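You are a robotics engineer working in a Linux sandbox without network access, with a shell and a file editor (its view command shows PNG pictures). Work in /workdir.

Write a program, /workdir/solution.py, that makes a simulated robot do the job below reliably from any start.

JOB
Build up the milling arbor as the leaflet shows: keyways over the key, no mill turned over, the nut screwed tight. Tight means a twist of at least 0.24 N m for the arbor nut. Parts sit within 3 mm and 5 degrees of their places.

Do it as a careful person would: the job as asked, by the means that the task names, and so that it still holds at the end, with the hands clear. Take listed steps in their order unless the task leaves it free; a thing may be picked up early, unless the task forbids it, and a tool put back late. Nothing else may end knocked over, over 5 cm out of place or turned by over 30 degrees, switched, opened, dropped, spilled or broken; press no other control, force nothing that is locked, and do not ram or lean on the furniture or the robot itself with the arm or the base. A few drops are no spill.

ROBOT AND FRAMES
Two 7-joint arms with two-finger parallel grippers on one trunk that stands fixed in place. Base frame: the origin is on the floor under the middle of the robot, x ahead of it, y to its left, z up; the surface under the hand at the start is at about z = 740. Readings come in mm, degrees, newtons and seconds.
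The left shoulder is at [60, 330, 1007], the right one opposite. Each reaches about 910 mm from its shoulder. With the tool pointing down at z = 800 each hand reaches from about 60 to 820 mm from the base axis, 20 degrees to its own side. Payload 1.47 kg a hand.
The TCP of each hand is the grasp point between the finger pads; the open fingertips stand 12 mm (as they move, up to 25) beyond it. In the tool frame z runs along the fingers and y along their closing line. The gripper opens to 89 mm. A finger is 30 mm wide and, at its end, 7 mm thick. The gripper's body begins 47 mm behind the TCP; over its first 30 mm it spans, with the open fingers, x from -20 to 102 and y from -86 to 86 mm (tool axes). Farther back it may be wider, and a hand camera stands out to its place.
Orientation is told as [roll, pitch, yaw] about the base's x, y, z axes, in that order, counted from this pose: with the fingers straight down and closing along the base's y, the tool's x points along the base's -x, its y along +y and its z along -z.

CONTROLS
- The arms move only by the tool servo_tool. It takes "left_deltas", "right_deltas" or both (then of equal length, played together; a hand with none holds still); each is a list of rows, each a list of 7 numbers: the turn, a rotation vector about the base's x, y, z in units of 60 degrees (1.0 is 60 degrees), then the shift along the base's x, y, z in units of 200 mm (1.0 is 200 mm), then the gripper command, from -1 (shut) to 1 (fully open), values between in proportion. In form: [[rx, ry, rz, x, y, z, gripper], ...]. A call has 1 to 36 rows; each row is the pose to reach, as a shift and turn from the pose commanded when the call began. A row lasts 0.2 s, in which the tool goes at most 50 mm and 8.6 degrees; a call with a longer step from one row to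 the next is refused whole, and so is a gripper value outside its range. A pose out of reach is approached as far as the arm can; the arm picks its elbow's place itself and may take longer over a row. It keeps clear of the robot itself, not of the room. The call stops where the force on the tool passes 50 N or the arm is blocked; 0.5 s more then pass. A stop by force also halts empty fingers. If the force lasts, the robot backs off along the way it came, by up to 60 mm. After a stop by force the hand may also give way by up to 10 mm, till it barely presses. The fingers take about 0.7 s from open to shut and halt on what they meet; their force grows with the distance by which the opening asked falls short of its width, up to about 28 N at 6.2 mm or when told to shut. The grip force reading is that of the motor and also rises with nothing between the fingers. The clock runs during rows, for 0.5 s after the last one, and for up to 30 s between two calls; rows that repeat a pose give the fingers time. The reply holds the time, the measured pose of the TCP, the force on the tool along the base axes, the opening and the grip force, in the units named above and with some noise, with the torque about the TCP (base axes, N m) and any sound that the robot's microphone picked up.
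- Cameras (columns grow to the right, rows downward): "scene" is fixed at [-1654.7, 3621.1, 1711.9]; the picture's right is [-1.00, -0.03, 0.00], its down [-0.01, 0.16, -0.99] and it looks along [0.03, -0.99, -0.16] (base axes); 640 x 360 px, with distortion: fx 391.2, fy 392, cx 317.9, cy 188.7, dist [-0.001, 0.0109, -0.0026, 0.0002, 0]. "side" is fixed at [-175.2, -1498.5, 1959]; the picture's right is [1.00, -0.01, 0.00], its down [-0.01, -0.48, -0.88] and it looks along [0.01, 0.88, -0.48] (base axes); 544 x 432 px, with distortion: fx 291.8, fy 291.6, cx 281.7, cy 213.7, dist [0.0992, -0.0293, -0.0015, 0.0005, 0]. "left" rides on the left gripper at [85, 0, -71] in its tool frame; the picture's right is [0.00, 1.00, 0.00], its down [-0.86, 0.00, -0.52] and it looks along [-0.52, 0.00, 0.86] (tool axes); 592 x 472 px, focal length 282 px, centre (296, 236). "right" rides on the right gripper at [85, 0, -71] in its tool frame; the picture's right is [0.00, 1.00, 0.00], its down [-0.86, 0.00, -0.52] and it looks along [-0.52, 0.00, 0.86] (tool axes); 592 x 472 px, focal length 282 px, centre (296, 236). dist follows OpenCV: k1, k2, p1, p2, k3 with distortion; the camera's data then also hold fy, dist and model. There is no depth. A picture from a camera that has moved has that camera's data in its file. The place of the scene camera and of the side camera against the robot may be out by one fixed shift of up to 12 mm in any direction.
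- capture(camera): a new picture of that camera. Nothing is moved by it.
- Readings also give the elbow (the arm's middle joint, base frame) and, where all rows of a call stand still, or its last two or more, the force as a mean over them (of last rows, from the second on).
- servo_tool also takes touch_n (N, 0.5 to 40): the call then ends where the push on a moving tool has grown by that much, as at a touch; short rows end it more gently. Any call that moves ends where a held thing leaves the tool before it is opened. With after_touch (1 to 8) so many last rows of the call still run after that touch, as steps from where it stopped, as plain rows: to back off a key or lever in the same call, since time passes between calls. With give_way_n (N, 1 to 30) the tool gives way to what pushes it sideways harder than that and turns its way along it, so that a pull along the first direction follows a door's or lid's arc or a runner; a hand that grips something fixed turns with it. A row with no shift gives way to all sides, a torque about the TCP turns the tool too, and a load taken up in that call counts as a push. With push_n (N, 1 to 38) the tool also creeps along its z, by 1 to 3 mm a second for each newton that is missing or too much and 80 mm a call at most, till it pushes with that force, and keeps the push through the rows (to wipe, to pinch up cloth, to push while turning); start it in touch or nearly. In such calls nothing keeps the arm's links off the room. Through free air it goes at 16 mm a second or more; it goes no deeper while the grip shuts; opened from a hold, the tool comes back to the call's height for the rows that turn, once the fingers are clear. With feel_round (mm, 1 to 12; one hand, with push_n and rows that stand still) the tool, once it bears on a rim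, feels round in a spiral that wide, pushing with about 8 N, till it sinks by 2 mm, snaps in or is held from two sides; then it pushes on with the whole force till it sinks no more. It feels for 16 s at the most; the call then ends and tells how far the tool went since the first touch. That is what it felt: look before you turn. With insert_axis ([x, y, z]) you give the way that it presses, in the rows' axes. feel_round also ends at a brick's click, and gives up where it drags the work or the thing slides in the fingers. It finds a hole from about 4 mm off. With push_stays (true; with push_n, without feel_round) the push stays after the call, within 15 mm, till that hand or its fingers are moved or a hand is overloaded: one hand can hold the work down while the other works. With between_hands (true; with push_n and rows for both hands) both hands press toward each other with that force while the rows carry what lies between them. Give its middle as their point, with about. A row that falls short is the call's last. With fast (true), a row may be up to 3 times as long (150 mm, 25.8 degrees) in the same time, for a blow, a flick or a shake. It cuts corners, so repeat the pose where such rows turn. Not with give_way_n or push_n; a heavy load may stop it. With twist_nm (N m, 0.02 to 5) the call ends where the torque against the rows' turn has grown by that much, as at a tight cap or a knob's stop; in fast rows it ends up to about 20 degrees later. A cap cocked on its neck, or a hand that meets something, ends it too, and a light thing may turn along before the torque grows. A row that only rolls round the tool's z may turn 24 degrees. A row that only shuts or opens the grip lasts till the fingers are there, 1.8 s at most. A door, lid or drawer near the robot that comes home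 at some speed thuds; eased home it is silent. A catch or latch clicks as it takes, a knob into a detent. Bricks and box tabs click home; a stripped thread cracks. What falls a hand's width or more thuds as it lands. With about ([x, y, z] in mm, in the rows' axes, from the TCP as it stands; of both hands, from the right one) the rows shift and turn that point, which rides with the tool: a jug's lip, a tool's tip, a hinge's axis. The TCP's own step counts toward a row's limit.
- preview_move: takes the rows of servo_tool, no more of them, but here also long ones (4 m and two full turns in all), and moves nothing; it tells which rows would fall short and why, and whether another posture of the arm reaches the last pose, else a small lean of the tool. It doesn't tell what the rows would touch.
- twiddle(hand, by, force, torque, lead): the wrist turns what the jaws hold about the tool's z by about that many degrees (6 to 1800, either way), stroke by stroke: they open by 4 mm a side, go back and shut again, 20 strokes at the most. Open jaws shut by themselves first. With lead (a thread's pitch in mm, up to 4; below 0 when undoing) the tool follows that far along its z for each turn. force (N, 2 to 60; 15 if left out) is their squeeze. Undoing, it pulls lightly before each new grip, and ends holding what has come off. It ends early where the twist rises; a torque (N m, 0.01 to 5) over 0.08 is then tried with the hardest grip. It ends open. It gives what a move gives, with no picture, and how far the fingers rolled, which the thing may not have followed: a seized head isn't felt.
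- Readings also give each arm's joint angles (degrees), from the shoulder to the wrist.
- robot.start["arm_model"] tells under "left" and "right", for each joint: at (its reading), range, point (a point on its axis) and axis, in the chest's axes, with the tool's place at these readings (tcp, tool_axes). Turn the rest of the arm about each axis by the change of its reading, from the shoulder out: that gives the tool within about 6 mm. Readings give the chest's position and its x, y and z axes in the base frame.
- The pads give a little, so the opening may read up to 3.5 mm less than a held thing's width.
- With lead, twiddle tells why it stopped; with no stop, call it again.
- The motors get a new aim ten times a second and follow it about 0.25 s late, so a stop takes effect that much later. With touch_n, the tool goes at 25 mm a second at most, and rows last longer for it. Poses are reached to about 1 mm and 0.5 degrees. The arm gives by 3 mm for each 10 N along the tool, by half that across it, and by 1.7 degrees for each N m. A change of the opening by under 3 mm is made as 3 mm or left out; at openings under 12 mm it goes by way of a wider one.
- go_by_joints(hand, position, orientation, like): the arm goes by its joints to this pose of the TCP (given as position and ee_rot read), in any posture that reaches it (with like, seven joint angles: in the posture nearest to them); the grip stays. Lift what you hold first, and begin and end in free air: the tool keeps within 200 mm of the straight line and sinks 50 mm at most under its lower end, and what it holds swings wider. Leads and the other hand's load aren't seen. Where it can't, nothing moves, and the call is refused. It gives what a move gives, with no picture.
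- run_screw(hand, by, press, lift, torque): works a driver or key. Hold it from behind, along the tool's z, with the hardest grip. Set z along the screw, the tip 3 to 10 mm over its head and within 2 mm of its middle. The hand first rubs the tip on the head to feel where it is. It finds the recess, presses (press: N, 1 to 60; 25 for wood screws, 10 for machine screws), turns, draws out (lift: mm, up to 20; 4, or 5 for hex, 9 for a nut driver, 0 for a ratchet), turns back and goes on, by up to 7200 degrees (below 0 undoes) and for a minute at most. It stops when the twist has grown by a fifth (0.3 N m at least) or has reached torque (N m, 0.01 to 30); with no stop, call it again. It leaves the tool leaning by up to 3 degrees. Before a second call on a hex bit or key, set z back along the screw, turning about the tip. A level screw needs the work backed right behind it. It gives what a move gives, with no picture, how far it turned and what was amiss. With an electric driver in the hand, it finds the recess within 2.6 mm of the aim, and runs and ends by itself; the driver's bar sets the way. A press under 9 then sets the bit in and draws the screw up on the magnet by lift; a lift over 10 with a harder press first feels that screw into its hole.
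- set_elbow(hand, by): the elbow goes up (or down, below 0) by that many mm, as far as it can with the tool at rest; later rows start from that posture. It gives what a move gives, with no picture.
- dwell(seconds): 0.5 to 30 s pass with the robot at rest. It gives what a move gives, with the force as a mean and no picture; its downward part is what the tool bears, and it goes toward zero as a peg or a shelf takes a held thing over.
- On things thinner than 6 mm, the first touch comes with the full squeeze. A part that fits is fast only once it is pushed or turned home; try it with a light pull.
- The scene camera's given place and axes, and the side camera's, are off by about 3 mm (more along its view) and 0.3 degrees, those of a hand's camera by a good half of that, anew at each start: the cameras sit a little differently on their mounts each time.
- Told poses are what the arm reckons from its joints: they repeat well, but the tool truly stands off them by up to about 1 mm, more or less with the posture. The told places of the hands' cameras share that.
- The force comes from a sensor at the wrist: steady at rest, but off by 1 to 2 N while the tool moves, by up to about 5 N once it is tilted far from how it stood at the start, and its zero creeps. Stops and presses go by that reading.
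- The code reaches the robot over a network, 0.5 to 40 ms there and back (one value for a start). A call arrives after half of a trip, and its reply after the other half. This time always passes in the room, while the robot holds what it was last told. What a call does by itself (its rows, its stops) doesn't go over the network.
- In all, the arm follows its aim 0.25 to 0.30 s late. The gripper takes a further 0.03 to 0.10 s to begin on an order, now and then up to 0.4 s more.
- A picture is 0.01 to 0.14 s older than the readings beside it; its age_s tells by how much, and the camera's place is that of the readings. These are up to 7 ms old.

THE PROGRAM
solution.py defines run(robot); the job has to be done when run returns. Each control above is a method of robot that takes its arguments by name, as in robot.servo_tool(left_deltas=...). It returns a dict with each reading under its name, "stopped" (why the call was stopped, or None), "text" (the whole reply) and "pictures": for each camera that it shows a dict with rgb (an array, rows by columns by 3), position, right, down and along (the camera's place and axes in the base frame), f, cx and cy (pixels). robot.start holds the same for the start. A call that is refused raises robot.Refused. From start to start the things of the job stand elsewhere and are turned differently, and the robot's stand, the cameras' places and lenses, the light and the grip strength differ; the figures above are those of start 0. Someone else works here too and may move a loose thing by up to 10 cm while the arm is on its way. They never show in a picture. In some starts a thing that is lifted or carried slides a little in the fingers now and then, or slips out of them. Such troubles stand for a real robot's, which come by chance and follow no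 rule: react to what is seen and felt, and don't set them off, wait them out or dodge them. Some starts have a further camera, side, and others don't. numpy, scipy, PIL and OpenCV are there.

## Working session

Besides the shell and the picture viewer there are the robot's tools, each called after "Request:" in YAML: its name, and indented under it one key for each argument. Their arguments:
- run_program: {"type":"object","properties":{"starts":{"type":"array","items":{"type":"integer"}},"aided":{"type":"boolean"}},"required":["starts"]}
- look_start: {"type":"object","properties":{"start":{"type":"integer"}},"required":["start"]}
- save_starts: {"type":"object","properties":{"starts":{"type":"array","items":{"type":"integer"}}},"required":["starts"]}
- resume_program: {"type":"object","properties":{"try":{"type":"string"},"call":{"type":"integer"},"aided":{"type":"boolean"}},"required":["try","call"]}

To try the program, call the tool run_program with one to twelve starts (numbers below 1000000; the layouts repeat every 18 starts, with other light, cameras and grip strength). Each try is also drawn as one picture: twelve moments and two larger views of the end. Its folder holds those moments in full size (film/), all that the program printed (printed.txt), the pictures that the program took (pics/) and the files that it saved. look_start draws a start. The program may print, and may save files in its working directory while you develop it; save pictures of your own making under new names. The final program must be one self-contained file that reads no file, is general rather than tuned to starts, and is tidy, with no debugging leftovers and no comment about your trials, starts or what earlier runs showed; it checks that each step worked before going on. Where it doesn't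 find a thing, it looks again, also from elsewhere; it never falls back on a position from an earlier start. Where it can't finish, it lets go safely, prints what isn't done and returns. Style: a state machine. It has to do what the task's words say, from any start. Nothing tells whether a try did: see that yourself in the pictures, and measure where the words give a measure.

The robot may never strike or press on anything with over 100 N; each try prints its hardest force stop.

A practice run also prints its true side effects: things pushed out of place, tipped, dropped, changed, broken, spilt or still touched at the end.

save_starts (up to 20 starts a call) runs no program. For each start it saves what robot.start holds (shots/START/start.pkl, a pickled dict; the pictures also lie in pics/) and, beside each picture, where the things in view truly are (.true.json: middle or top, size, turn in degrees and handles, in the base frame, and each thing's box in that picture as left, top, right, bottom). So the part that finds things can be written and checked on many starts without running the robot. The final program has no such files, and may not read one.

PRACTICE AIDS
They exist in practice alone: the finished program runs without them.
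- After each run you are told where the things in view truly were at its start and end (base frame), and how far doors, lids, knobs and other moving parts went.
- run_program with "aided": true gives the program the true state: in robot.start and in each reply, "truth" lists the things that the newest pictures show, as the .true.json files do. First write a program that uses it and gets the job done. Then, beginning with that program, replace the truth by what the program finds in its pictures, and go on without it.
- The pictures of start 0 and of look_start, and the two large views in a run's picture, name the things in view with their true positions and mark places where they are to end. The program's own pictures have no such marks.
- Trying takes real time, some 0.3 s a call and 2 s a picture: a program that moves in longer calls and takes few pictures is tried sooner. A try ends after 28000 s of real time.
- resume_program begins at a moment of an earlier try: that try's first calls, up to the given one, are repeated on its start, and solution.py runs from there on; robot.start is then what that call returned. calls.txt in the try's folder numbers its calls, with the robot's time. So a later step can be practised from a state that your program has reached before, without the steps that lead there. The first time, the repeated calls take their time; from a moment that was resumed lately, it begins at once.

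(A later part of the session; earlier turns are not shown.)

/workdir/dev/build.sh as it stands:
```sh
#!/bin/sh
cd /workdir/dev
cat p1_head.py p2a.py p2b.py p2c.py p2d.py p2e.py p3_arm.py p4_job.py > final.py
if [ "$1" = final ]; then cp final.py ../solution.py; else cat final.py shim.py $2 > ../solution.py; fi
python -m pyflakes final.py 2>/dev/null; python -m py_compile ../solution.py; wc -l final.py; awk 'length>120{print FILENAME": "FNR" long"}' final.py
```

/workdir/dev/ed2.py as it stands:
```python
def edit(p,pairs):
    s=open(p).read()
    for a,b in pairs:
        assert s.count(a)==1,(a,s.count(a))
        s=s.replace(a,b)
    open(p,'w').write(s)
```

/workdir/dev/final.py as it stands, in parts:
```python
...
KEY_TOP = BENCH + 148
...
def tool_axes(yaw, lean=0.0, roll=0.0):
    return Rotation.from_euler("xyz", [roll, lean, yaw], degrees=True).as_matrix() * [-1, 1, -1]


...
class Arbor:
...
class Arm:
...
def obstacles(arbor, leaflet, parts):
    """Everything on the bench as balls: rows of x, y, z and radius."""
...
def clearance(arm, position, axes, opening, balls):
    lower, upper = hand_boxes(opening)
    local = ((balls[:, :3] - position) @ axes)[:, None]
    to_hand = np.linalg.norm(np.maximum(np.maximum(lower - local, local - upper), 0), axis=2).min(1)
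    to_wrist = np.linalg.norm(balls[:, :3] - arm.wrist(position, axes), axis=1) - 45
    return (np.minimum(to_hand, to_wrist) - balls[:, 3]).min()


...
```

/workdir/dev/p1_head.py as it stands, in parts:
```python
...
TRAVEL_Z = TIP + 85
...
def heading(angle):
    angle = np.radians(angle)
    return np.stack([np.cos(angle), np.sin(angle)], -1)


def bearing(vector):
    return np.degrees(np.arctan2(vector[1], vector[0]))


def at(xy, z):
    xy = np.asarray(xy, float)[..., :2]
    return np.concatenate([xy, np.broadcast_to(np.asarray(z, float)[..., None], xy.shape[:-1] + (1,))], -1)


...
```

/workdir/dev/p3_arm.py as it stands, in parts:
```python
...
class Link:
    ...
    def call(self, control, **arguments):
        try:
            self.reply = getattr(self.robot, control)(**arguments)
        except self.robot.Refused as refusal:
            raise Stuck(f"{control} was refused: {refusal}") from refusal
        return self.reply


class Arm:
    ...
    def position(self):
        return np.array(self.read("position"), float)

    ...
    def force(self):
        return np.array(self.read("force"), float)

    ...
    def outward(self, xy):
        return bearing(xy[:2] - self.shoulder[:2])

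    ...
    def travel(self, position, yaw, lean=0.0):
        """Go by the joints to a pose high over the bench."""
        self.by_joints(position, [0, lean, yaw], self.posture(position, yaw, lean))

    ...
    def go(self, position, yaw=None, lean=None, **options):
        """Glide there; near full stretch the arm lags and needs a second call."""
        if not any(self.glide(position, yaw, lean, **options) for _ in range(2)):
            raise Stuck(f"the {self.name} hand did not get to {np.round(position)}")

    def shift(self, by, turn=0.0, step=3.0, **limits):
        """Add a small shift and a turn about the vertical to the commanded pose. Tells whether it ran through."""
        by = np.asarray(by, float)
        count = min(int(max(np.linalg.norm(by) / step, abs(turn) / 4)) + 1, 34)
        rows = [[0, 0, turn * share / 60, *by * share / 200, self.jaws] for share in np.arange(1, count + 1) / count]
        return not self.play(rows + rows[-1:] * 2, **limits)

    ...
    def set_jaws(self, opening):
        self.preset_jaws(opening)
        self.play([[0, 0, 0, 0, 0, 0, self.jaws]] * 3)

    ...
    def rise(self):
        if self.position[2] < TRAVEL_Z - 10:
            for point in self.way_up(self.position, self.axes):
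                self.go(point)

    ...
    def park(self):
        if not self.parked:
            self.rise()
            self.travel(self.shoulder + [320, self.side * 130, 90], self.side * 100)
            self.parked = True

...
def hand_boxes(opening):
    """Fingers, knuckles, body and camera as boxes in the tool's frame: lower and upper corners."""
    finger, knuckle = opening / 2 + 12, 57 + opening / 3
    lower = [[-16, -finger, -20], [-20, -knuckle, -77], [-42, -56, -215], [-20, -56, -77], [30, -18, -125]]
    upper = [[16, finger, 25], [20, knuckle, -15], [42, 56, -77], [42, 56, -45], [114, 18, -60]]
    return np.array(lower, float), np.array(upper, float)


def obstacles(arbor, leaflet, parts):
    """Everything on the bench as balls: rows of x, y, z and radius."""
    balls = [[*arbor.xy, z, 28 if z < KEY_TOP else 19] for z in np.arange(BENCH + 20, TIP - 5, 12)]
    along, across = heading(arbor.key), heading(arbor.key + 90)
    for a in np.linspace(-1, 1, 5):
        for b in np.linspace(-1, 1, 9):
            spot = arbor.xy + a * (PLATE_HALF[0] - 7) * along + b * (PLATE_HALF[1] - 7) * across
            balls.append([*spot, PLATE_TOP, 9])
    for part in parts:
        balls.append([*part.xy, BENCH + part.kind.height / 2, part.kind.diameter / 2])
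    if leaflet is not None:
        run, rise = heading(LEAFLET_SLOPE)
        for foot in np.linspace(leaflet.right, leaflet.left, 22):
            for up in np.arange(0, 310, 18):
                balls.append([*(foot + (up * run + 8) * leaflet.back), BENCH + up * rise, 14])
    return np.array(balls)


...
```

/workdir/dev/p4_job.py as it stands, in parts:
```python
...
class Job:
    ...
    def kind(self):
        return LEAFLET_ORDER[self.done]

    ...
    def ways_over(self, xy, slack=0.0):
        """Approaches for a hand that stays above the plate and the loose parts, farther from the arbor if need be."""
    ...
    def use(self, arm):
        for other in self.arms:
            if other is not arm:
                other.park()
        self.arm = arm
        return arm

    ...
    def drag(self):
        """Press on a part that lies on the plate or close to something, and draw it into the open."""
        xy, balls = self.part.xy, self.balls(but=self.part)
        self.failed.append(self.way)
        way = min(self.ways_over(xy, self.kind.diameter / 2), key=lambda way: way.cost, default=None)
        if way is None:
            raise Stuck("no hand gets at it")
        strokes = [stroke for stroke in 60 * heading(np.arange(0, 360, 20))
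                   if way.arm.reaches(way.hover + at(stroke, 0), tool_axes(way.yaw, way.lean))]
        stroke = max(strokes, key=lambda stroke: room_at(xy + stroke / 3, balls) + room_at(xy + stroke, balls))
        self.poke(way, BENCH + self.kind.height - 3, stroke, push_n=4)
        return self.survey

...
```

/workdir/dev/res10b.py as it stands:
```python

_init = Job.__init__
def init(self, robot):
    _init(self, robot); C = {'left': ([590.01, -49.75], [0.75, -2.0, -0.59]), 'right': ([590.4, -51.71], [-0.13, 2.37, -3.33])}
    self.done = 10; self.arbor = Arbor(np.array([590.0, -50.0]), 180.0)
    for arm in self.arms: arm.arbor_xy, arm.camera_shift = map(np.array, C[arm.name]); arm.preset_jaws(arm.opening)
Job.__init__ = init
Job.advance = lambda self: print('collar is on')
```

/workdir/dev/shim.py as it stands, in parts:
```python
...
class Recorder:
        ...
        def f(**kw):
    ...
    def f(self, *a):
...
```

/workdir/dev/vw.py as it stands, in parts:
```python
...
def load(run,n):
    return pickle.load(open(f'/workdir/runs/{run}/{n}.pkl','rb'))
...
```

```bash
cd /workdir; cat dev/shim.py; sed -n 118,135p runs/051_start1040/calls.txt | cut -c1-400; python - <<'E'
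import pickle
r=pickle.load(open('runs/051_start1040/rec.pkl','rb'))
print(type(r),len(r))
print(r[0] if isinstance(r,list) else list(r)[:5])
E
```

```text
# ---- development recorder
import pickle, time, functools
np.set_printoptions(precision=2, suppress=True, linewidth=250, legacy='1.25')
_LOG = open('log.txt', 'w'); _REC = []; _STATE = {'truth': [], 'start': None, 'state': None, 'job': None}
def log(*a): print(*a, file=_LOG, flush=True)
def _near(name, p):
    T = [t for t in (_STATE['truth'] or []) if t['name'] == name]
    if not T: return None
    t = min(T, key=lambda t: np.linalg.norm(np.array(t['centre']) - p))
    return t['centre'], 'kw', wrap(t['yaw'] - 90), 'tilt', t.get('tilt')
class Recorder:
    def __init__(s, robot):
        s._r = robot; s.start = robot.start; s.Refused = robot.Refused; s.last = robot.start; s.n = 0
        _STATE['start'] = robot.start.get('truth'); _STATE['truth'] = robot.start.get('truth')
    def __getattr__(s, name):
        def f(**kw):
            s.n += 1
            try: r = getattr(s._r, name)(**kw)
            except s.Refused as e:
                log(s.n, name, 'REFUSED', e); raise
            if name == 'capture':
                h = kw['camera']; _STATE['truth'] = r.get('truth'); J = _STATE['job']
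                p = dict(r['pictures'][h]); p['rgb'] = cv2.imencode('.png', p['rgb'])[1]
                _REC.append({'n': s.n, 'hand': h, 'pic': p, 'truth': r.get('truth'), 'tag': _STATE.get('state'), 'done': J.done, 'shift': J.arm.camera_shift.copy(), 'axis': J.arm.arbor_xy, 'key': J.arbor and J.arbor.key,
                             'hold': J.hold and (J.hold.centre.copy(), J.hold.keyway, J.hold.scale), 'part': J.part and J.part.xy.copy(), 'read': {k: v for k, v in s.last.items() if k.startswith(h)}})
                log(s.n, 'capture', h, len(_REC) - 1)
                return r
            s.last = r
            h = kw.get('hand') or ('left' if 'left_deltas' in kw else 'right')
            extra = [l for l in r['text'].split('\n') if not l.startswith(('left', 'right', 'chest', 'time', 'truth'))]
            opts = {k: v for k, v in kw.items() if not k.endswith('deltas') and k not in ('hand', 'like', 'position', 'orientation')}
            log(s.n, f"{r['time_s']:.1f}", name[:5], h[0], opts or '', r[h + '_position'], r[h + '_ee_rot'], 'F', r[h + '_force'], 'w', r[h + '_gripper_width'], 'q', [int(v) for v in r[h + '_joint angles']], [e.replace('the force on the tool changed by as much as was asked; the commanded pose now lies on the row\'s line, as far along as the tool got', 'TOUCH') for e in extra] or '')
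            return r
        return f
def _wrap_state(name):
    g = getattr(Job, name)
    @functools.wraps(g)
    def f(self, *a):
        _STATE['state'] = name; _STATE['job'] = self
        log('STATE', name, self.done, self.kind.name, ('bottom %.1f' % self.bottom, self.hold.centre, '%.1f' % self.hold.keyway) if self.hold else '')
        try: r = g(self, *a)
        except Stuck as e:
            log('MISHAP', name, self.kind.name, e, self.arm.position, ('bottom %.1f' % self.bottom) if self.hold else ''); raise
        if name == 'survey': log('= parts', self.arbor, self.leaflet, [(p.kind.name[:5], *p.xy.round()) for p in self.parts])
        if name == 'choose' and self.way: log('= way', self.part.xy, self.part.keyway, self.arm.name, self.way.arm.name, self.way.yaw, self.way.lean, '%.1f' % self.way.cost)
        return r
    setattr(Job, name, f)
for _n in [n for n in list(vars(Job))[list(vars(Job)).index('survey'):] if callable(getattr(Job, n)) and not n.startswith('_')]: _wrap_state(_n)
def _wrap_fn(name, show):
    g = globals()[name]
    def f(*a, **k):
        r = g(*a, **k); log('=', name, _STATE['state'], *show(r, *a)); return r
    globals()[name] = f
_wrap_fn('find_face', lambda r, v, k, near, *a: (k.name, r.xy, 'sc %.3f kw %.1f pl %.2f %s' % (r.scale, r.keyway, r.plainness, 'DOWN' * r.upside_down), 'off', r.xy - near[:2], 'TRUE', _near(k.name, near)))
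_wrap_fn('find_lie', lambda r, v, k, near, *a: (k.name, r.middle, 'tilt %.0f toward %.0f pl %.2f' % (r.tilt, r.toward, r.plainness), 'TRUE', _near(k.name, at(near, 750))))
_wrap_fn('gauge_tip', lambda r, *a: r)
_wrap_fn('square_up', lambda r, *a: (r,))
_wrap_fn('key_darkness', lambda r, *a: ('%.2f' % r,))
_wrap_fn('gap_on_arbor', lambda r, v, k, ar, seat: (k.name, r, 'TRUE', _near(k.name, at(ar.xy, seat + k.height / 2))))
_wrap_fn('keyway_on_arbor', lambda r, v, k, ar, top: (k.name, '%.2f' % r, 'TRUE', _near(k.name, at(ar.xy, top - k.height / 2))))
def run(robot):
    t0 = time.process_time()
    try: Job(Recorder(robot)).run()
    except Exception as e:
        import traceback; log(traceback.format_exc()); print('EXC', repr(e)[:200])
    finally:
        pickle.dump(_REC, open('rec.pkl', 'wb')); log('cpu', time.process_time() - t0)
118 213.8 s capture
119 215.1 s servo_tool
120 217.1 s servo_tool
121 219.9 s servo_tool
122 222.9 s servo_tool
123 227.3 s servo_tool
124 228.7 s servo_tool
125 230.3 s servo_tool
126 234.7 s servo_tool
127 234.8 s capture
128 236.2 s servo_tool
129 238.4 s go_by_joints
130 241.1 s go_by_joints
131 243.5 s servo_tool
132 243.5 s capture
133 245.2 s servo_tool
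134 247.9 s servo_tool
135 249.1 s servo_tool
<class 'list'> 86
{'n': 3, 'hand': 'left', 'pic': {'position': array([ 560. ,  354.4, 1150.9]), 'right': array([-1.    ,  0.    ,  0.0019]), 'down': array([0.001 , 0.8575, 0.5145]), 'along': array([-0.0016,  0.5145, -0.8575]), 'f': 282.5, 'cx': 296.0, 'cy': 236.0, 'age_s': 0.086, 'rgb': array([137,  80,  78, ...,  66,  96, 130], shape=(355675,), dtype=uint8)}, 'truth': [], 'tag': 'survey', 'done': 10, 'shift': array([ 0.75, -2.  , -0.59]), 'axis': array([590.01, -49.75]), 'key': 180.0, 'hold': None, 'part': None, 'read': {'left_position': [560.0, 440.2, 1080.4], 'left_ee_rot': [0.0, 0.1, 89.9], 'left_force': [0.4, 0.5, -1.2], 'left_wrist_torque': [-0.05, 0.05, 0.0], 'left_gripper_width': 88.8, 'left_finger_force': 0.1, 'left_joint angles': [-15.0, 6.8, 2.7, 90.1, -0.2, 83.1, -102.3], 'left_elbow': [145.0, 350.0, 1292.2]}}
```

View /workdir/runs/051_start1040/film.png

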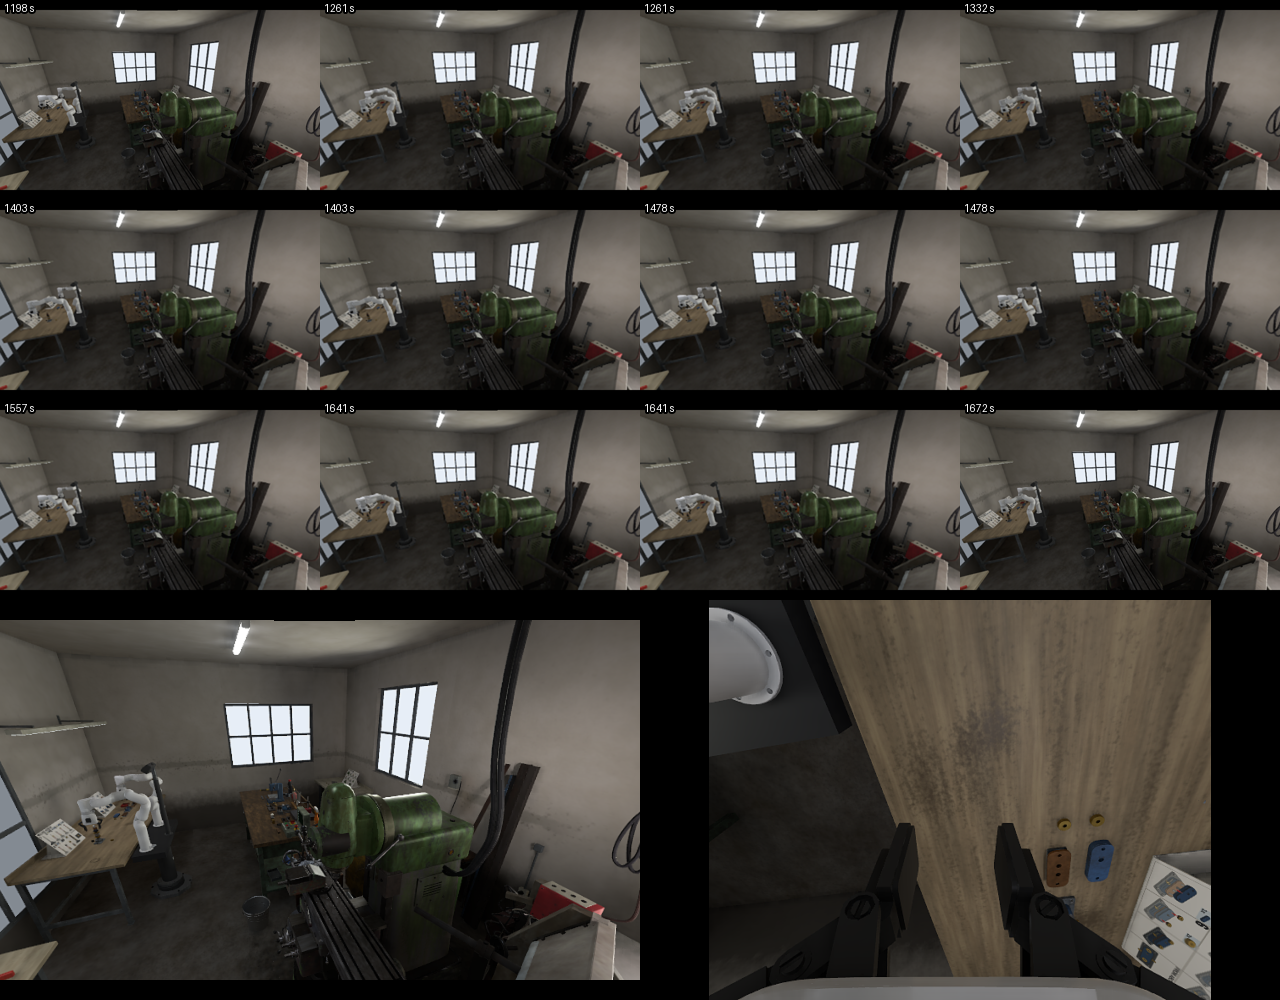

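```bash
cd /workdir; python - <<'E'
import pickle, numpy as np, sys
sys.path.insert(0,'dev')
import final as F
r=pickle.load(open('runs/051_start1040/rec.pkl','rb'))
for i,x in enumerate(r):
    if x['tag']=='inspect':
        d=x['read']; print(i,x['n'],d['right_position'],d['right_ee_rot'],d['right_force'],d['right_wrist_torque'],d['right_joint angles'],d['right_elbow'])
        print('    ',[(t['name'],t['centre'],t['yaw']) for t in x['truth'] if 'side' in t['name'] or 'angle' in t['name']])
for i,x in enumerate(r):
    t=[(t['name'],t['centre'][2],t['yaw']) for t in x['truth'] if 'side' in t['name'] or 'angle' in t['name'] or 'bush' in t['name']]
    if t and i<45: print(i,x['n'],x['tag'],t)
import importlib.util
sp=importlib.util.spec_from_file_location('old','runs/047_start1036/solution.py'); old=importlib.util.module_from_spec(sp); sys.modules['old']=old; sp.loader.exec_module(old)
for M in (old,F):
    arm=M.Arm.__new__(M.Arm); arm.shoulder=np.array([60,-330,1007.]); arm.side=-1
    b=M.obstacles(M.Arbor(np.array([590.,-50]),180.),None,[])
    for z in (860,830,804,780,765):
        print(z, M.clearance(arm,np.array([659,-76,z*1.]),M.tool_axes(160,0),41,b))
E
```

```text
6 18 [644.7, -63.2, 804.5] [0.1, -11.9, 170.0] [0.1, 0.1, 0.1] [-0.04, 0.04, -0.04] [21.3, 54.1, 1.8, 61.3, 4.9, 74.8, 30.8] [309.0, -231.0, 1135.9]
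     [('side mill', [590.0, -50.0, 855.0], -91.0), ('side mill', [590.0, -50.0, 807.0], -87.0), ('angle mill', [590.0, -50.0, 881.0], -92.0)]
13 46 [651.0, -61.6, 805.2] [-0.1, -16.1, 150.0] [0.2, 0.3, 0.3] [-0.06, 0.05, -0.02] [18.8, 56.0, 2.4, 58.4, 10.7, 76.2, 46.8] [317.1, -240.0, 1127.0]
     [('side mill', [590.0, -50.0, 855.0], -91.0), ('side mill', [590.0, -50.0, 807.0], -87.0), ('angle mill', [590.0, -50.0, 881.0], -92.0)]
20 73 [660.1, -76.8, 801.7] [-0.2, -0.2, 159.6] [0.7, 0.2, 0.0] [-0.06, 0.11, -0.04] [23.4, 45.9, -0.9, 77.6, 1.1, 56.5, 42.6] [286.9, -233.0, 1173.0]
     [('side mill', [590.0, -50.0, 855.0], -91.0), ('side mill', [590.0, -50.0, 807.0], -87.0), ('angle mill', [590.0, -50.0, 881.0], -92.0)]
27 97 [654.9, -76.9, 802.6] [0.1, -4.1, 170.0] [0.3, 0.4, 0.0] [-0.07, 0.06, -0.03] [21.8, 47.9, 0.9, 73.3, 1.7, 62.3, 31.6] [294.1, -235.8, 1165.0]
     [('side mill', [590.0, -50.0, 855.0], -91.0), ('side mill', [590.0, -50.0, 807.0], -87.0), ('angle mill', [590.0, -50.0, 881.0], -92.0)]
28 102 [659.4, -77.6, 801.7] [0.1, -0.5, 159.9] [1.3, 0.1, -0.4] [-0.05, 0.15, -0.03] [23.4, 46.1, -0.9, 77.2, 1.1, 57.2, 42.3] [287.0, -232.0, 1172.1]
     [('side mill', [590.0, -50.0, 855.0], -91.0), ('side mill', [590.0, -50.0, 807.0], -87.0), ('angle mill', [590.0, -50.0, 881.0], -92.0)]
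35 125 [659.0, -75.3, 804.2] [-0.2, -0.4, 159.9] [1.1, -0.6, 5.2] [0.08, 0.41, -0.01] [23.6, 45.8, -0.9, 77.4, 1.3, 57.0, 42.3] [285.9, -231.9, 1173.9]
     [('side mill', [590.0, -50.0, 855.0], -91.0), ('side mill', [590.0, -50.0, 807.0], -87.0), ('angle mill', [590.0, -50.0, 881.0], -92.0)]
42 147 [659.4, -77.9, 801.7] [0.1, -0.3, 159.8] [1.7, -0.9, 0.9] [0.04, 0.21, 0.0] [23.0, 45.9, -0.3, 77.5, 0.4, 56.9, 42.7] [288.2, -234.0, 1172.9]
     [('side mill', [590.0, -50.0, 855.0], -90.0), ('side mill', [590.0, -50.0, 807.0], -87.0), ('angle mill', [590.0, -50.0, 881.0], -92.0)]
49 170 [660.0, -77.6, 801.5] [-0.2, -0.1, 159.8] [0.2, 0.2, 0.2] [-0.07, 0.06, -0.05] [22.7, 45.8, 0.0, 77.8, 0.2, 56.3, 42.8] [288.1, -235.0, 1173.0]
     [('side mill', [590.0, -50.0, 855.0], -90.0), ('side mill', [590.0, -50.0, 807.0], -87.0), ('angle mill', [590.0, -50.0, 881.0], -92.0)]
56 194 [654.5, -76.3, 802.7] [0.1, -4.2, 170.4] [0.3, 0.0, 0.4] [-0.03, 0.06, -0.05] [21.8, 47.9, 0.9, 73.2, 1.7, 62.5, 31.2] [294.1, -235.1, 1164.1]
     [('side mill', [590.0, -50.0, 855.0], -90.0), ('side mill', [590.0, -50.0, 807.0], -87.0), ('angle mill', [590.0, -50.0, 881.0], -92.0)]
57 199 [659.4, -77.3, 804.3] [-0.1, -0.3, 159.6] [1.0, -0.1, 4.7] [0.07, 0.34, -0.06] [23.5, 45.7, -1.0, 77.5, 1.2, 56.9, 42.6] [286.0, -232.1, 1174.0]
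     [('side mill', [590.0, -50.0, 855.0], -90.0), ('side mill', [590.0, -50.0, 807.0], -87.0), ('angle mill', [590.0, -50.0, 881.0], -92.0)]
64 221 [659.6, -77.3, 804.3] [-0.4, -0.4, 159.6] [0.9, -0.2, 3.4] [0.03, 0.29, -0.06] [23.3, 45.5, -0.9, 77.9, 1.4, 56.6, 42.3] [286.1, -232.9, 1175.0]
     [('side mill', [590.0, -50.0, 855.0], -89.0), ('side mill', [590.0, -50.0, 807.0], -87.0), ('angle mill', [590.0, -50.0, 881.0], -92.0)]
71 243 [659.4, -77.4, 804.5] [-0.2, 0.0, 160.3] [1.2, -0.3, 3.7] [0.05, 0.34, -0.05] [22.8, 45.4, 0.0, 78.0, 0.2, 56.4, 42.4] [286.1, -235.1, 1175.1]
     [('side mill', [590.0, -50.0, 855.0], -88.0), ('side mill', [590.0, -50.0, 807.0], -87.0), ('angle mill', [590.0, -50.0, 881.0], -91.0)]
78 266 [655.0, -76.8, 802.4] [0.1, -4.1, 169.6] [0.2, 0.0, -0.2] [-0.02, 0.05, -0.06] [22.0, 48.0, 0.5, 73.2, 2.0, 62.4, 31.8] [293.9, -234.9, 1164.0]
     [('side mill', [590.0, -50.0, 855.0], -87.0), ('side mill', [590.0, -50.0, 807.0], -87.0), ('angle mill', [590.0, -50.0, 882.0], -90.0)]
79 271 [659.5, -76.8, 804.2] [-0.1, -0.2, 160.0] [0.6, 0.1, 3.6] [0.02, 0.28, -0.06] [23.6, 45.7, -1.1, 77.6, 1.3, 56.8, 42.1] [285.9, -231.9, 1174.0]
     [('side mill', [590.0, -50.0, 855.0], -87.0), ('side mill', [590.0, -50.0, 807.0], -87.0), ('angle mill', [590.0, -50.0, 881.0], -90.0)]
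2 7 survey [('side mill', 855.0, -91.0), ('side mill', 807.0, -87.0), ('angle mill', 881.0, -92.0), ('running bush', 907.0, -86.0)]
3 10 survey [('side mill', 855.0, -91.0), ('side mill', 807.0, -87.0), ('angle mill', 881.0, -92.0), ('running bush', 907.0, -86.0)]
4 12 survey [('side mill', 855.0, -91.0), ('side mill', 807.0, -87.0), ('angle mill', 881.0, -92.0), ('running bush', 907.0, -86.0)]
5 14 survey [('side mill', 855.0, -91.0), ('side mill', 807.0, -87.0), ('angle mill', 881.0, -92.0), ('running bush', 907.0, -86.0)]
6 18 inspect [('side mill', 855.0, -91.0), ('side mill', 807.0, -87.0), ('angle mill', 881.0, -92.0), ('running bush', 907.0, -86.0)]
7 30 survey [('side mill', 855.0, -91.0), ('side mill', 807.0, -87.0), ('angle mill', 881.0, -92.0), ('running bush', 907.0, -87.0)]
8 32 survey [('side mill', 855.0, -91.0), ('side mill', 807.0, -87.0), ('angle mill', 881.0, -92.0), ('running bush', 907.0, -87.0)]
9 34 survey [('side mill', 855.0, -91.0), ('side mill', 807.0, -87.0), ('angle mill', 881.0, -92.0), ('running bush', 907.0, -87.0)]
10 37 survey [('side mill', 855.0, -91.0), ('side mill', 807.0, -87.0), ('angle mill', 881.0, -92.0), ('running bush', 907.0, -87.0)]
11 39 survey [('side mill', 855.0, -91.0), ('side mill', 807.0, -87.0), ('angle mill', 881.0, -92.0), ('running bush', 907.0, -87.0)]
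12 41 survey [('side mill', 855.0, -91.0), ('side mill', 807.0, -87.0), ('angle mill', 881.0, -92.0), ('running bush', 907.0, -87.0)]
13 46 inspect [('side mill', 855.0, -91.0), ('side mill', 807.0, -87.0), ('angle mill', 881.0, -92.0), ('running bush', 907.0, -87.0)]
14 58 survey [('side mill', 855.0, -91.0), ('side mill', 807.0, -87.0), ('angle mill', 881.0, -92.0), ('running bush', 907.0, -87.0)]
15 60 survey [('side mill', 855.0, -91.0), ('side mill', 807.0, -87.0), ('angle mill', 881.0, -92.0), ('running bush', 907.0, -87.0)]
16 62 survey [('side mill', 855.0, -91.0), ('side mill', 807.0, -87.0), ('angle mill', 881.0, -92.0), ('running bush', 907.0, -87.0)]
17 65 survey [('side mill', 855.0, -91.0), ('side mill', 807.0, -87.0), ('angle mill', 881.0, -92.0), ('running bush', 907.0, -87.0)]
18 67 survey [('side mill', 855.0, -91.0), ('side mill', 807.0, -87.0), ('angle mill', 881.0, -92.0), ('running bush', 907.0, -87.0)]
19 69 survey [('side mill', 855.0, -91.0), ('side mill', 807.0, -87.0), ('angle mill', 881.0, -92.0), ('running bush', 907.0, -87.0)]
20 73 inspect [('side mill', 855.0, -91.0), ('side mill', 807.0, -87.0), ('angle mill', 881.0, -92.0), ('running bush', 907.0, -86.0)]
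21 81 survey [('side mill', 855.0, -91.0), ('side mill', 807.0, -87.0), ('angle mill', 881.0, -92.0), ('running bush', 907.0, -86.0)]
22 83 survey [('side mill', 855.0, -91.0), ('side mill', 807.0, -87.0), ('angle mill', 881.0, -92.0), ('running bush', 907.0, -86.0)]
23 85 survey [('side mill', 855.0, -91.0), ('side mill', 807.0, -87.0), ('angle mill', 881.0, -92.0), ('running bush', 907.0, -86.0)]
24 88 survey [('side mill', 855.0, -91.0), ('side mill', 807.0, -87.0), ('angle mill', 881.0, -92.0), ('running bush', 907.0, -86.0)]
25 90 survey [('side mill', 855.0, -91.0), ('side mill', 807.0, -87.0), ('angle mill', 881.0, -92.0), ('running bush', 907.0, -86.0)]
26 92 survey [('side mill', 855.0, -91.0), ('side mill', 807.0, -87.0), ('angle mill', 881.0, -92.0), ('running bush', 907.0, -86.0)]
27 97 inspect [('side mill', 855.0, -91.0), ('side mill', 807.0, -87.0), ('angle mill', 881.0, -92.0), ('running bush', 907.0, -86.0)]
28 102 inspect [('side mill', 855.0, -91.0), ('side mill', 807.0, -87.0), ('angle mill', 881.0, -92.0), ('running bush', 907.0, -86.0)]
29 110 survey [('side mill', 855.0, -91.0), ('side mill', 807.0, -87.0), ('angle mill', 881.0, -92.0), ('running bush', 907.0, -88.0)]
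30 112 survey [('side mill', 855.0, -91.0), ('side mill', 807.0, -87.0), ('angle mill', 881.0, -92.0), ('running bush', 907.0, -88.0)]
31 114 survey [('side mill', 855.0, -91.0), ('side mill', 807.0, -87.0), ('angle mill', 881.0, -92.0), ('running bush', 907.0, -88.0)]
32 117 survey [('side mill', 855.0, -91.0), ('side mill', 807.0, -87.0), ('angle mill', 881.0, -92.0), ('running bush', 907.0, -88.0)]
33 119 survey [('side mill', 855.0, -91.0), ('side mill', 807.0, -87.0), ('angle mill', 881.0, -92.0), ('running bush', 907.0, -88.0)]
34 121 survey [('side mill', 855.0, -91.0), ('side mill', 807.0, -87.0), ('angle mill', 881.0, -92.0), ('running bush', 907.0, -88.0)]
35 125 inspect [('side mill', 855.0, -91.0), ('side mill', 807.0, -87.0), ('angle mill', 881.0, -92.0), ('running bush', 907.0, -86.0)]
36 132 survey [('side mill', 855.0, -90.0), ('side mill', 807.0, -87.0), ('angle mill', 881.0, -91.0), ('running bush', 907.0, -85.0)]
37 134 survey [('side mill', 855.0, -90.0), ('side mill', 807.0, -87.0), ('angle mill', 881.0, -91.0), ('running bush', 907.0, -85.0)]
38 136 survey [('side mill', 855.0, -90.0), ('side mill', 807.0, -87.0), ('angle mill', 881.0, -91.0), ('running bush', 907.0, -85.0)]
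39 139 survey [('side mill', 855.0, -90.0), ('side mill', 807.0, -87.0), ('angle mill', 881.0, -91.0), ('running bush', 907.0, -85.0)]
40 141 survey [('side mill', 855.0, -90.0), ('side mill', 807.0, -87.0), ('angle mill', 881.0, -91.0), ('running bush', 907.0, -85.0)]
41 143 survey [('side mill', 855.0, -90.0), ('side mill', 807.0, -87.0), ('angle mill', 881.0, -91.0), ('running bush', 907.0, -85.0)]
42 147 inspect [('side mill', 855.0, -90.0), ('side mill', 807.0, -87.0), ('angle mill', 881.0, -92.0), ('running bush', 907.0, -85.0)]
43 155 survey [('side mill', 855.0, -90.0), ('side mill', 807.0, -87.0), ('angle mill', 881.0, -92.0), ('running bush', 907.0, -86.0)]
44 157 survey [('side mill', 855.0, -90.0), ('side mill', 807.0, -87.0), ('angle mill', 881.0, -92.0), ('running bush', 907.0, -86.0)]
860 3.7313145606950684
830 3.7313145606950684
804 3.7313145606950684
780 3.7313145606950684
765 3.7313145606950684
860 13.982970208120726
830 12.731314560695068
804 3.7470679551636543
780 3.7313145606950684
765 3.7313145606950684
```

```bash
cd /workdir/dev; cat > probe.py <<'E'

def _probe(self):
    arm = self.use(self.arms[1]); xy = arm.arbor_xy
    out = arm.outward(xy); u = heading(out)
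    arm.rise(); arm.set_jaws(41)
    res = []
    first = True
    for rel in np.arange(30, 331, 15):      # yaw less outward; 180 = camera toward the arbor
        pass
    for side, rels in ((0, np.arange(30, 331, 15)), (60, (-15, 0, 15))):
        u = heading(out + side)
        arm.rise()
        arm.travel(at(xy - 140 * u, TRAVEL_Z), out + side + rels[0])
        for rel in rels:
            yaw = out + side + rel
            arm.go(at(xy - 140 * u, 800), yaw, 0)
            row = []; d = 140
            for z in (795, 815, 830, 845, 860, 875, 890):
                arm.go(at(xy - d * u, z), yaw, 0)
                for k in range(3):
                    left = np.linalg.norm(arm.position[:2] - xy) - 27
                    if arm.shift(at(left * u, 0), touch_n=2.5): break
                    self.link.call('dwell', seconds=0.5)
                    if abs(arm.force[:2] @ u) > 1.2: break
                d = np.linalg.norm(arm.position[:2] - xy)
                row.append('%5.1f(%3.1f)' % (d - 8, -arm.force[:2] @ u))
                d += 8
                arm.go(at(xy - d * u, z), yaw, 0)
            arm.go(at(xy - 140 * u, z), yaw, 0)
            loc = at(u, 0) @ arm.axes
            print('dir %4.0f' % bearing(loc), *row)
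    arm.park()
Job.choose = _probe
E
./build.sh dev probe.py
```

```text
1529 final.py
```

Request:
run_program:
  starts: [1040]
  aided: true

```text
start 1040: the program ran to its end; ended at 1761 s after 1395 calls; force stops 0; side effects: none; picture: runs/052_start1040/film.png
truly, at the start (base frame, mm): long collar middle [713.0, 281.0, 748.0], turned 139.0 degrees; side mill middle [556.0, -431.0, 745.0], turned -22.0 degrees; short collar middle [730.0, 131.0, 744.0], turned -30.0 degrees; slab mill middle [717.0, -412.0, 750.0], turned -163.0 degrees; short collar middle [671.0, 19.0, 744.0], turned -101.0 degrees; side mill middle [376.0, -250.0, 745.0], turned 108.0 degrees; long collar middle [688.0, -44.0, 748.0], turned 172.0 degrees; angle mill middle [596.0, -221.0, 745.0], turned -99.0 degrees; short collar middle [588.0, 65.0, 744.0], turned 36.0 degrees; running bush middle [500.0, -181.0, 751.0], turned -36.0 degrees; long collar middle [378.0, 244.0, 748.0], turned 39.0 degrees; arbor nut middle [468.0, -31.0, 747.0], turned -152.0 degrees
truly, at the end (base frame, mm): side mill middle [556.0, -431.0, 745.0], turned -22.0 degrees; slab mill middle [717.0, -412.0, 750.0], turned -163.0 degrees; side mill middle [376.0, -250.0, 745.0], turned 108.0 degrees; angle mill middle [662.0, -216.0, 745.0], turned -99.0 degrees; short collar middle [588.0, 65.0, 744.0], turned 36.0 degrees; running bush middle [500.0, -181.0, 751.0], turned -36.0 degrees; long collar middle [378.0, 244.0, 748.0], turned 39.0 degrees; arbor nut middle [468.0, -31.0, 747.0], turned -152.0 degrees
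dir -150  39.7(0.6)  35.8(0.6)  37.4(0.5)  37.1(1.3)  34.8(0.6)  26.5(-0.1)  23.3(0.3)
dir -135  45.6(0.0)  38.5(0.1)  39.7(0.3)  38.8(0.2)  36.4(0.7)  33.8(0.3)  30.2(0.7)
dir -120  47.9(1.7)  46.1(0.4)  46.4(0.2)  45.2(0.0)  45.8(0.7)  46.6(0.8)  40.5(0.1)
dir -105  53.5(0.1)  52.7(0.4)  51.0(1.0)  51.3(0.0)  51.3(0.0)  50.2(0.7)  49.4(0.6)
dir  -90  72.0(0.7)  71.4(0.9)  71.6(1.3)  70.0(1.2)  69.6(2.0)  69.8(0.4)  68.5(1.4)
dir  -75  53.0(0.3)  53.1(0.1)  52.2(0.6)  52.8(0.3)  51.9(0.3)  50.3(0.3)  48.6(1.2)
dir  -60  54.1(0.6)  54.3(0.5)  52.6(-0.0)  51.4(0.4)  52.1(-0.2)  51.4(-0.0)  48.0(0.3)
dir  -45  45.1(0.0)  44.8(0.4)  44.5(0.0)  44.1(0.2)  42.0(2.2)  41.9(0.0)  39.8(-0.2)
dir  -30  38.8(1.3)  38.1(-0.4)  37.6(0.8)  36.6(1.0)  34.3(-0.1)  32.8(-0.3)  32.0(-0.2)
dir  -15  36.1(1.0)  40.9(0.4)  39.5(0.4)  32.7(-0.5)  30.1(-0.3)  29.2(-0.2)  28.1(-0.5)
dir    0 109.5(-0.4) 108.1(-0.5) 108.0(-0.3) 107.9(0.3) 103.3(-0.3)  95.1(-0.1)  26.7(-0.5)
dir   15  35.6(0.3)  34.9(-0.4)  32.5(1.3)  31.8(-0.6)  29.7(-0.1)  29.2(-0.2)  28.1(-0.5)
dir   30  38.0(1.8)  37.9(-0.3)  36.6(-0.4)  35.6(0.4)  33.4(-0.1)  33.8(-0.3)  32.3(-0.4)
dir   45  45.8(0.3)  43.1(-0.2)  43.9(-0.2)  42.8(-0.4)  43.5(-0.2)  44.2(-0.1)  42.3(-0.2)
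dir   60  52.9(1.8)  52.1(0.1)  54.0(0.0)  53.3(0.3)  52.8(-0.2)  50.7(0.0)  49.4(-0.4)
dir   75  54.0(-0.1)  53.9(0.1)  52.4(-0.3)  52.0(-0.1)  52.3(-0.0)  51.2(0.0)  50.5(0.7)
dir   90  71.3(1.2)  71.7(0.4)  71.6(0.3)  70.2(0.8)  69.9(0.4)  69.9(1.2)  68.8(0.4)
dir  105  52.2(-0.1)  51.9(0.6)  51.7(-0.1)  51.8(0.2)  51.3(-0.3)  50.3(0.0)  48.2(0.9)
dir  120  48.4(2.0)  47.5(0.2)  48.0(0.2)  44.9(0.2)  45.5(-0.1)  45.2(-0.4)  39.7(-0.2)
dir  135  44.8(0.3)  39.0(-0.3)  37.5(0.3)  37.2(0.7)  35.3(-0.0)  30.0(2.8)  26.1(1.8)
dir  150  38.5(-0.3)  40.7(-0.3)  39.5(0.6)  40.5(-0.2)  35.6(1.6)  25.4(-0.4)  21.8(-0.5)
dir  165  57.2(-0.0)  56.8(0.6)  57.1(-0.1)  57.7(0.3)  55.6(0.5)  22.5(0.2)  19.3(-0.1)
dir -180  55.0(0.9)  55.0(0.4)  55.1(0.1)  54.9(0.7)  54.5(0.8)  21.1(0.7)  19.3(0.3)
dir -165  57.6(0.1)  57.1(0.6)  57.7(1.5)  57.0(0.7)  56.1(0.9)  22.4(0.4)  20.2(1.4)
```

```bash
cd /workdir/dev; ./build.sh final
```

```text
1529 final.py
```

```bash
cd /workdir/dev; cat ed2.py; python - <<'E'
from ed2 import edit
edit('p3_arm.py',[
('''    """Fingers, knuckles, body and camera as boxes in the tool's frame: lower and upper corners."""
    finger, knuckle = opening / 2 + 12, 57 + opening / 3
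    lower = [[-16, -finger, -20], [-20, -knuckle, -77], [-42, -56, -215], [-20, -56, -77], [30, -18, -125]]
    upper = [[16, finger, 25], [20, knuckle, -15], [42, 56, -77], [42, 56, -45], [114, 18, -60]]
''','''    """Fingers, knuckles, body, its bulge and the camera as boxes in the tool's frame: lower and upper corners."""
    finger, knuckle = opening / 2 + 12, 59 + opening / 3
    lower = [[-16, -finger, -20], [-21, -knuckle, -85], [-42, -56, -215], [-58, -20, -215], [28, -18, -125]]
    upper = [[16, finger, 25], [28, knuckle, -15], [42, 56, -72], [-42, 20, -77], [114, 18, -58]]
'''),
('28 if z < KEY_TOP else 19','27 if z < KEY_TOP else 19'),
])
edit('p4_job.py',[('self.ways_over(xy, self.kind.diameter / 2)','self.ways_over(xy, self.kind.diameter / 2 + 7)')])
E
./build.sh final; cat off3.py; python - <<'E'
import numpy as np, sys
sys.path.insert(0,'/workdir/dev')
import final as M
b=M.obstacles(M.Arbor(np.array([590.,-50]),180.),None,[])
print(b[:16])
E
```

```text
def edit(p,pairs):
    s=open(p).read()
    for a,b in pairs:
        assert s.count(a)==1,(a,s.count(a))
        s=s.replace(a,b)
    open(p,'w').write(s)
1529 final.py
import sys,pickle,glob; sys.path.insert(0,'/workdir/dev')
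from final import *
from multiprocessing import Pool
class R: start=pickle.load(open(sorted(glob.glob('/workdir/shots/*/start.pkl'))[0],'rb'))
def cell(a):
    ax,lf,done,x,y=a
    J=Job(R); J.done=done; J.arbor=Arbor(np.array(ax,float),180.); J.leaflet=Leaflet(np.array(lf[0],float),np.array(lf[1],float)); k=J.kind
    xy=np.array([ax[0]+x,ax[1]+y],float); B=J.balls()
    if np.hypot(x,y)<28+k.diameter/2: return 'O'
    if any(next(approaches(arm,xy,k,LEANS[np.argsort(abs(LEANS))],B),None) for arm in J.arms): return '.'
    Bo=B[B[:,2]>PLATE_TOP+5]
    for e in np.arange(0,26,5):
        s=xy+e*heading(bearing(xy-J.arbor.xy))
        if any(next(approaches(arm,s,k,LEANS[np.argsort(abs(LEANS))],Bo),None) for arm in J.arms): return 'd' if e<=k.diameter/2 else 'i'
    return '#'
if __name__=='__main__':
  maps=[]
  with Pool() as P:
    for ax,lf in (((590,-50),((763,-215),(777,205))),((640,100),((895,13),(895,433))),((640,0),((820,-210),(820,210))),((590,-250),((790,-460),(790,-40)))):
        X=np.arange(120,-91,-15); Y=np.arange(105,-106,-15)
        r=P.map(cell,[(ax,lf,10,x,y) for x in X for y in Y]); maps.append([''.join(r[i*len(Y):(i+1)*len(Y)]) for i in range(len(X))])
  for rows in zip(*maps): print('   '.join(rows))
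[[590. -50. 760.  27.]
 [590. -50. 772.  27.]
 [590. -50. 784.  27.]
 [590. -50. 796.  27.]
 [590. -50. 808.  27.]
 [590. -50. 820.  27.]
 [590. -50. 832.  27.]
 [590. -50. 844.  27.]
 [590. -50. 856.  27.]
 [590. -50. 868.  27.]
 [590. -50. 880.  27.]
 [590. -50. 892.  19.]
 [590. -50. 904.  19.]
 [590. -50. 916.  19.]
 [590. -50. 928.  19.]
 [618.   5. 750.   9.]]
```

```bash
cd /workdir/dev; grep "gauge" ../runs/052_start1040/log.txt; nproc; ./build.sh dev res10b.py
```

```text
STATE gauge 0 long collar 
= gauge_tip gauge [590.11 -49.58] [ 0.89 -2.1  -0.56] 0.72547007
= square_up gauge Arbor(xy=array([589.98, -50.72]), key=180.2821740351761)
= key_darkness gauge 0.76
= key_darkness gauge -0.02
STATE gauge 0 long collar 
= gauge_tip gauge [590.2  -51.46] [-0.37  2.52 -3.06] 0.56894714
= square_up gauge Arbor(xy=array([588.87, -51.74]), key=179.63354879182572)
= key_darkness gauge 0.65
= key_darkness gauge -0.05
2
1529 final.py
```

Request:
resume_program:
  try: "047_start1040"
  call: 646
  aided: true

```text
start 1040: the program ran to its end; ended at 1384 s after 97 calls; force stops 0; side effects: none; picture: runs/053_start1040/film.png
truly, at the start (base frame, mm): long collar middle [713.0, 281.0, 748.0], turned 139.0 degrees; side mill middle [556.0, -431.0, 745.0], turned -22.0 degrees; short collar middle [730.0, 131.0, 744.0], turned -30.0 degrees; slab mill middle [717.0, -412.0, 750.0], turned -163.0 degrees; short collar middle [671.0, 19.0, 744.0], turned -101.0 degrees; side mill middle [376.0, -250.0, 745.0], turned 108.0 degrees; long collar middle [688.0, -44.0, 748.0], turned 172.0 degrees; angle mill middle [596.0, -221.0, 745.0], turned -99.0 degrees; short collar middle [588.0, 65.0, 744.0], turned 36.0 degrees; running bush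 middle [500.0, -181.0, 751.0], turned -36.0 degrees; long collar middle [378.0, 244.0, 748.0], turned 39.0 degrees; arbor nut middle [468.0, -31.0, 747.0], turned -152.0 degrees
truly, at the end (base frame, mm): side mill middle [590.0, -50.0, 855.0], turned -91.0 degrees; side mill middle [590.0, -50.0, 807.0], turned -87.0 degrees; long collar middle [590.0, -50.0, 926.0], turned -88.0 degrees; angle mill middle [590.0, -50.0, 881.0], turned -92.0 degrees; running bush middle [590.0, -50.0, 907.0], turned -86.0 degrees; arbor nut middle [468.0, -31.0, 747.0], turned -152.0 degrees; leaflet middle [874.0, -6.0, 873.0], turned -91.0 degrees
long collar: the fingers have no room beside it
long collar: it does not lie flat
long collar: it does not lie flat
collar is on
```

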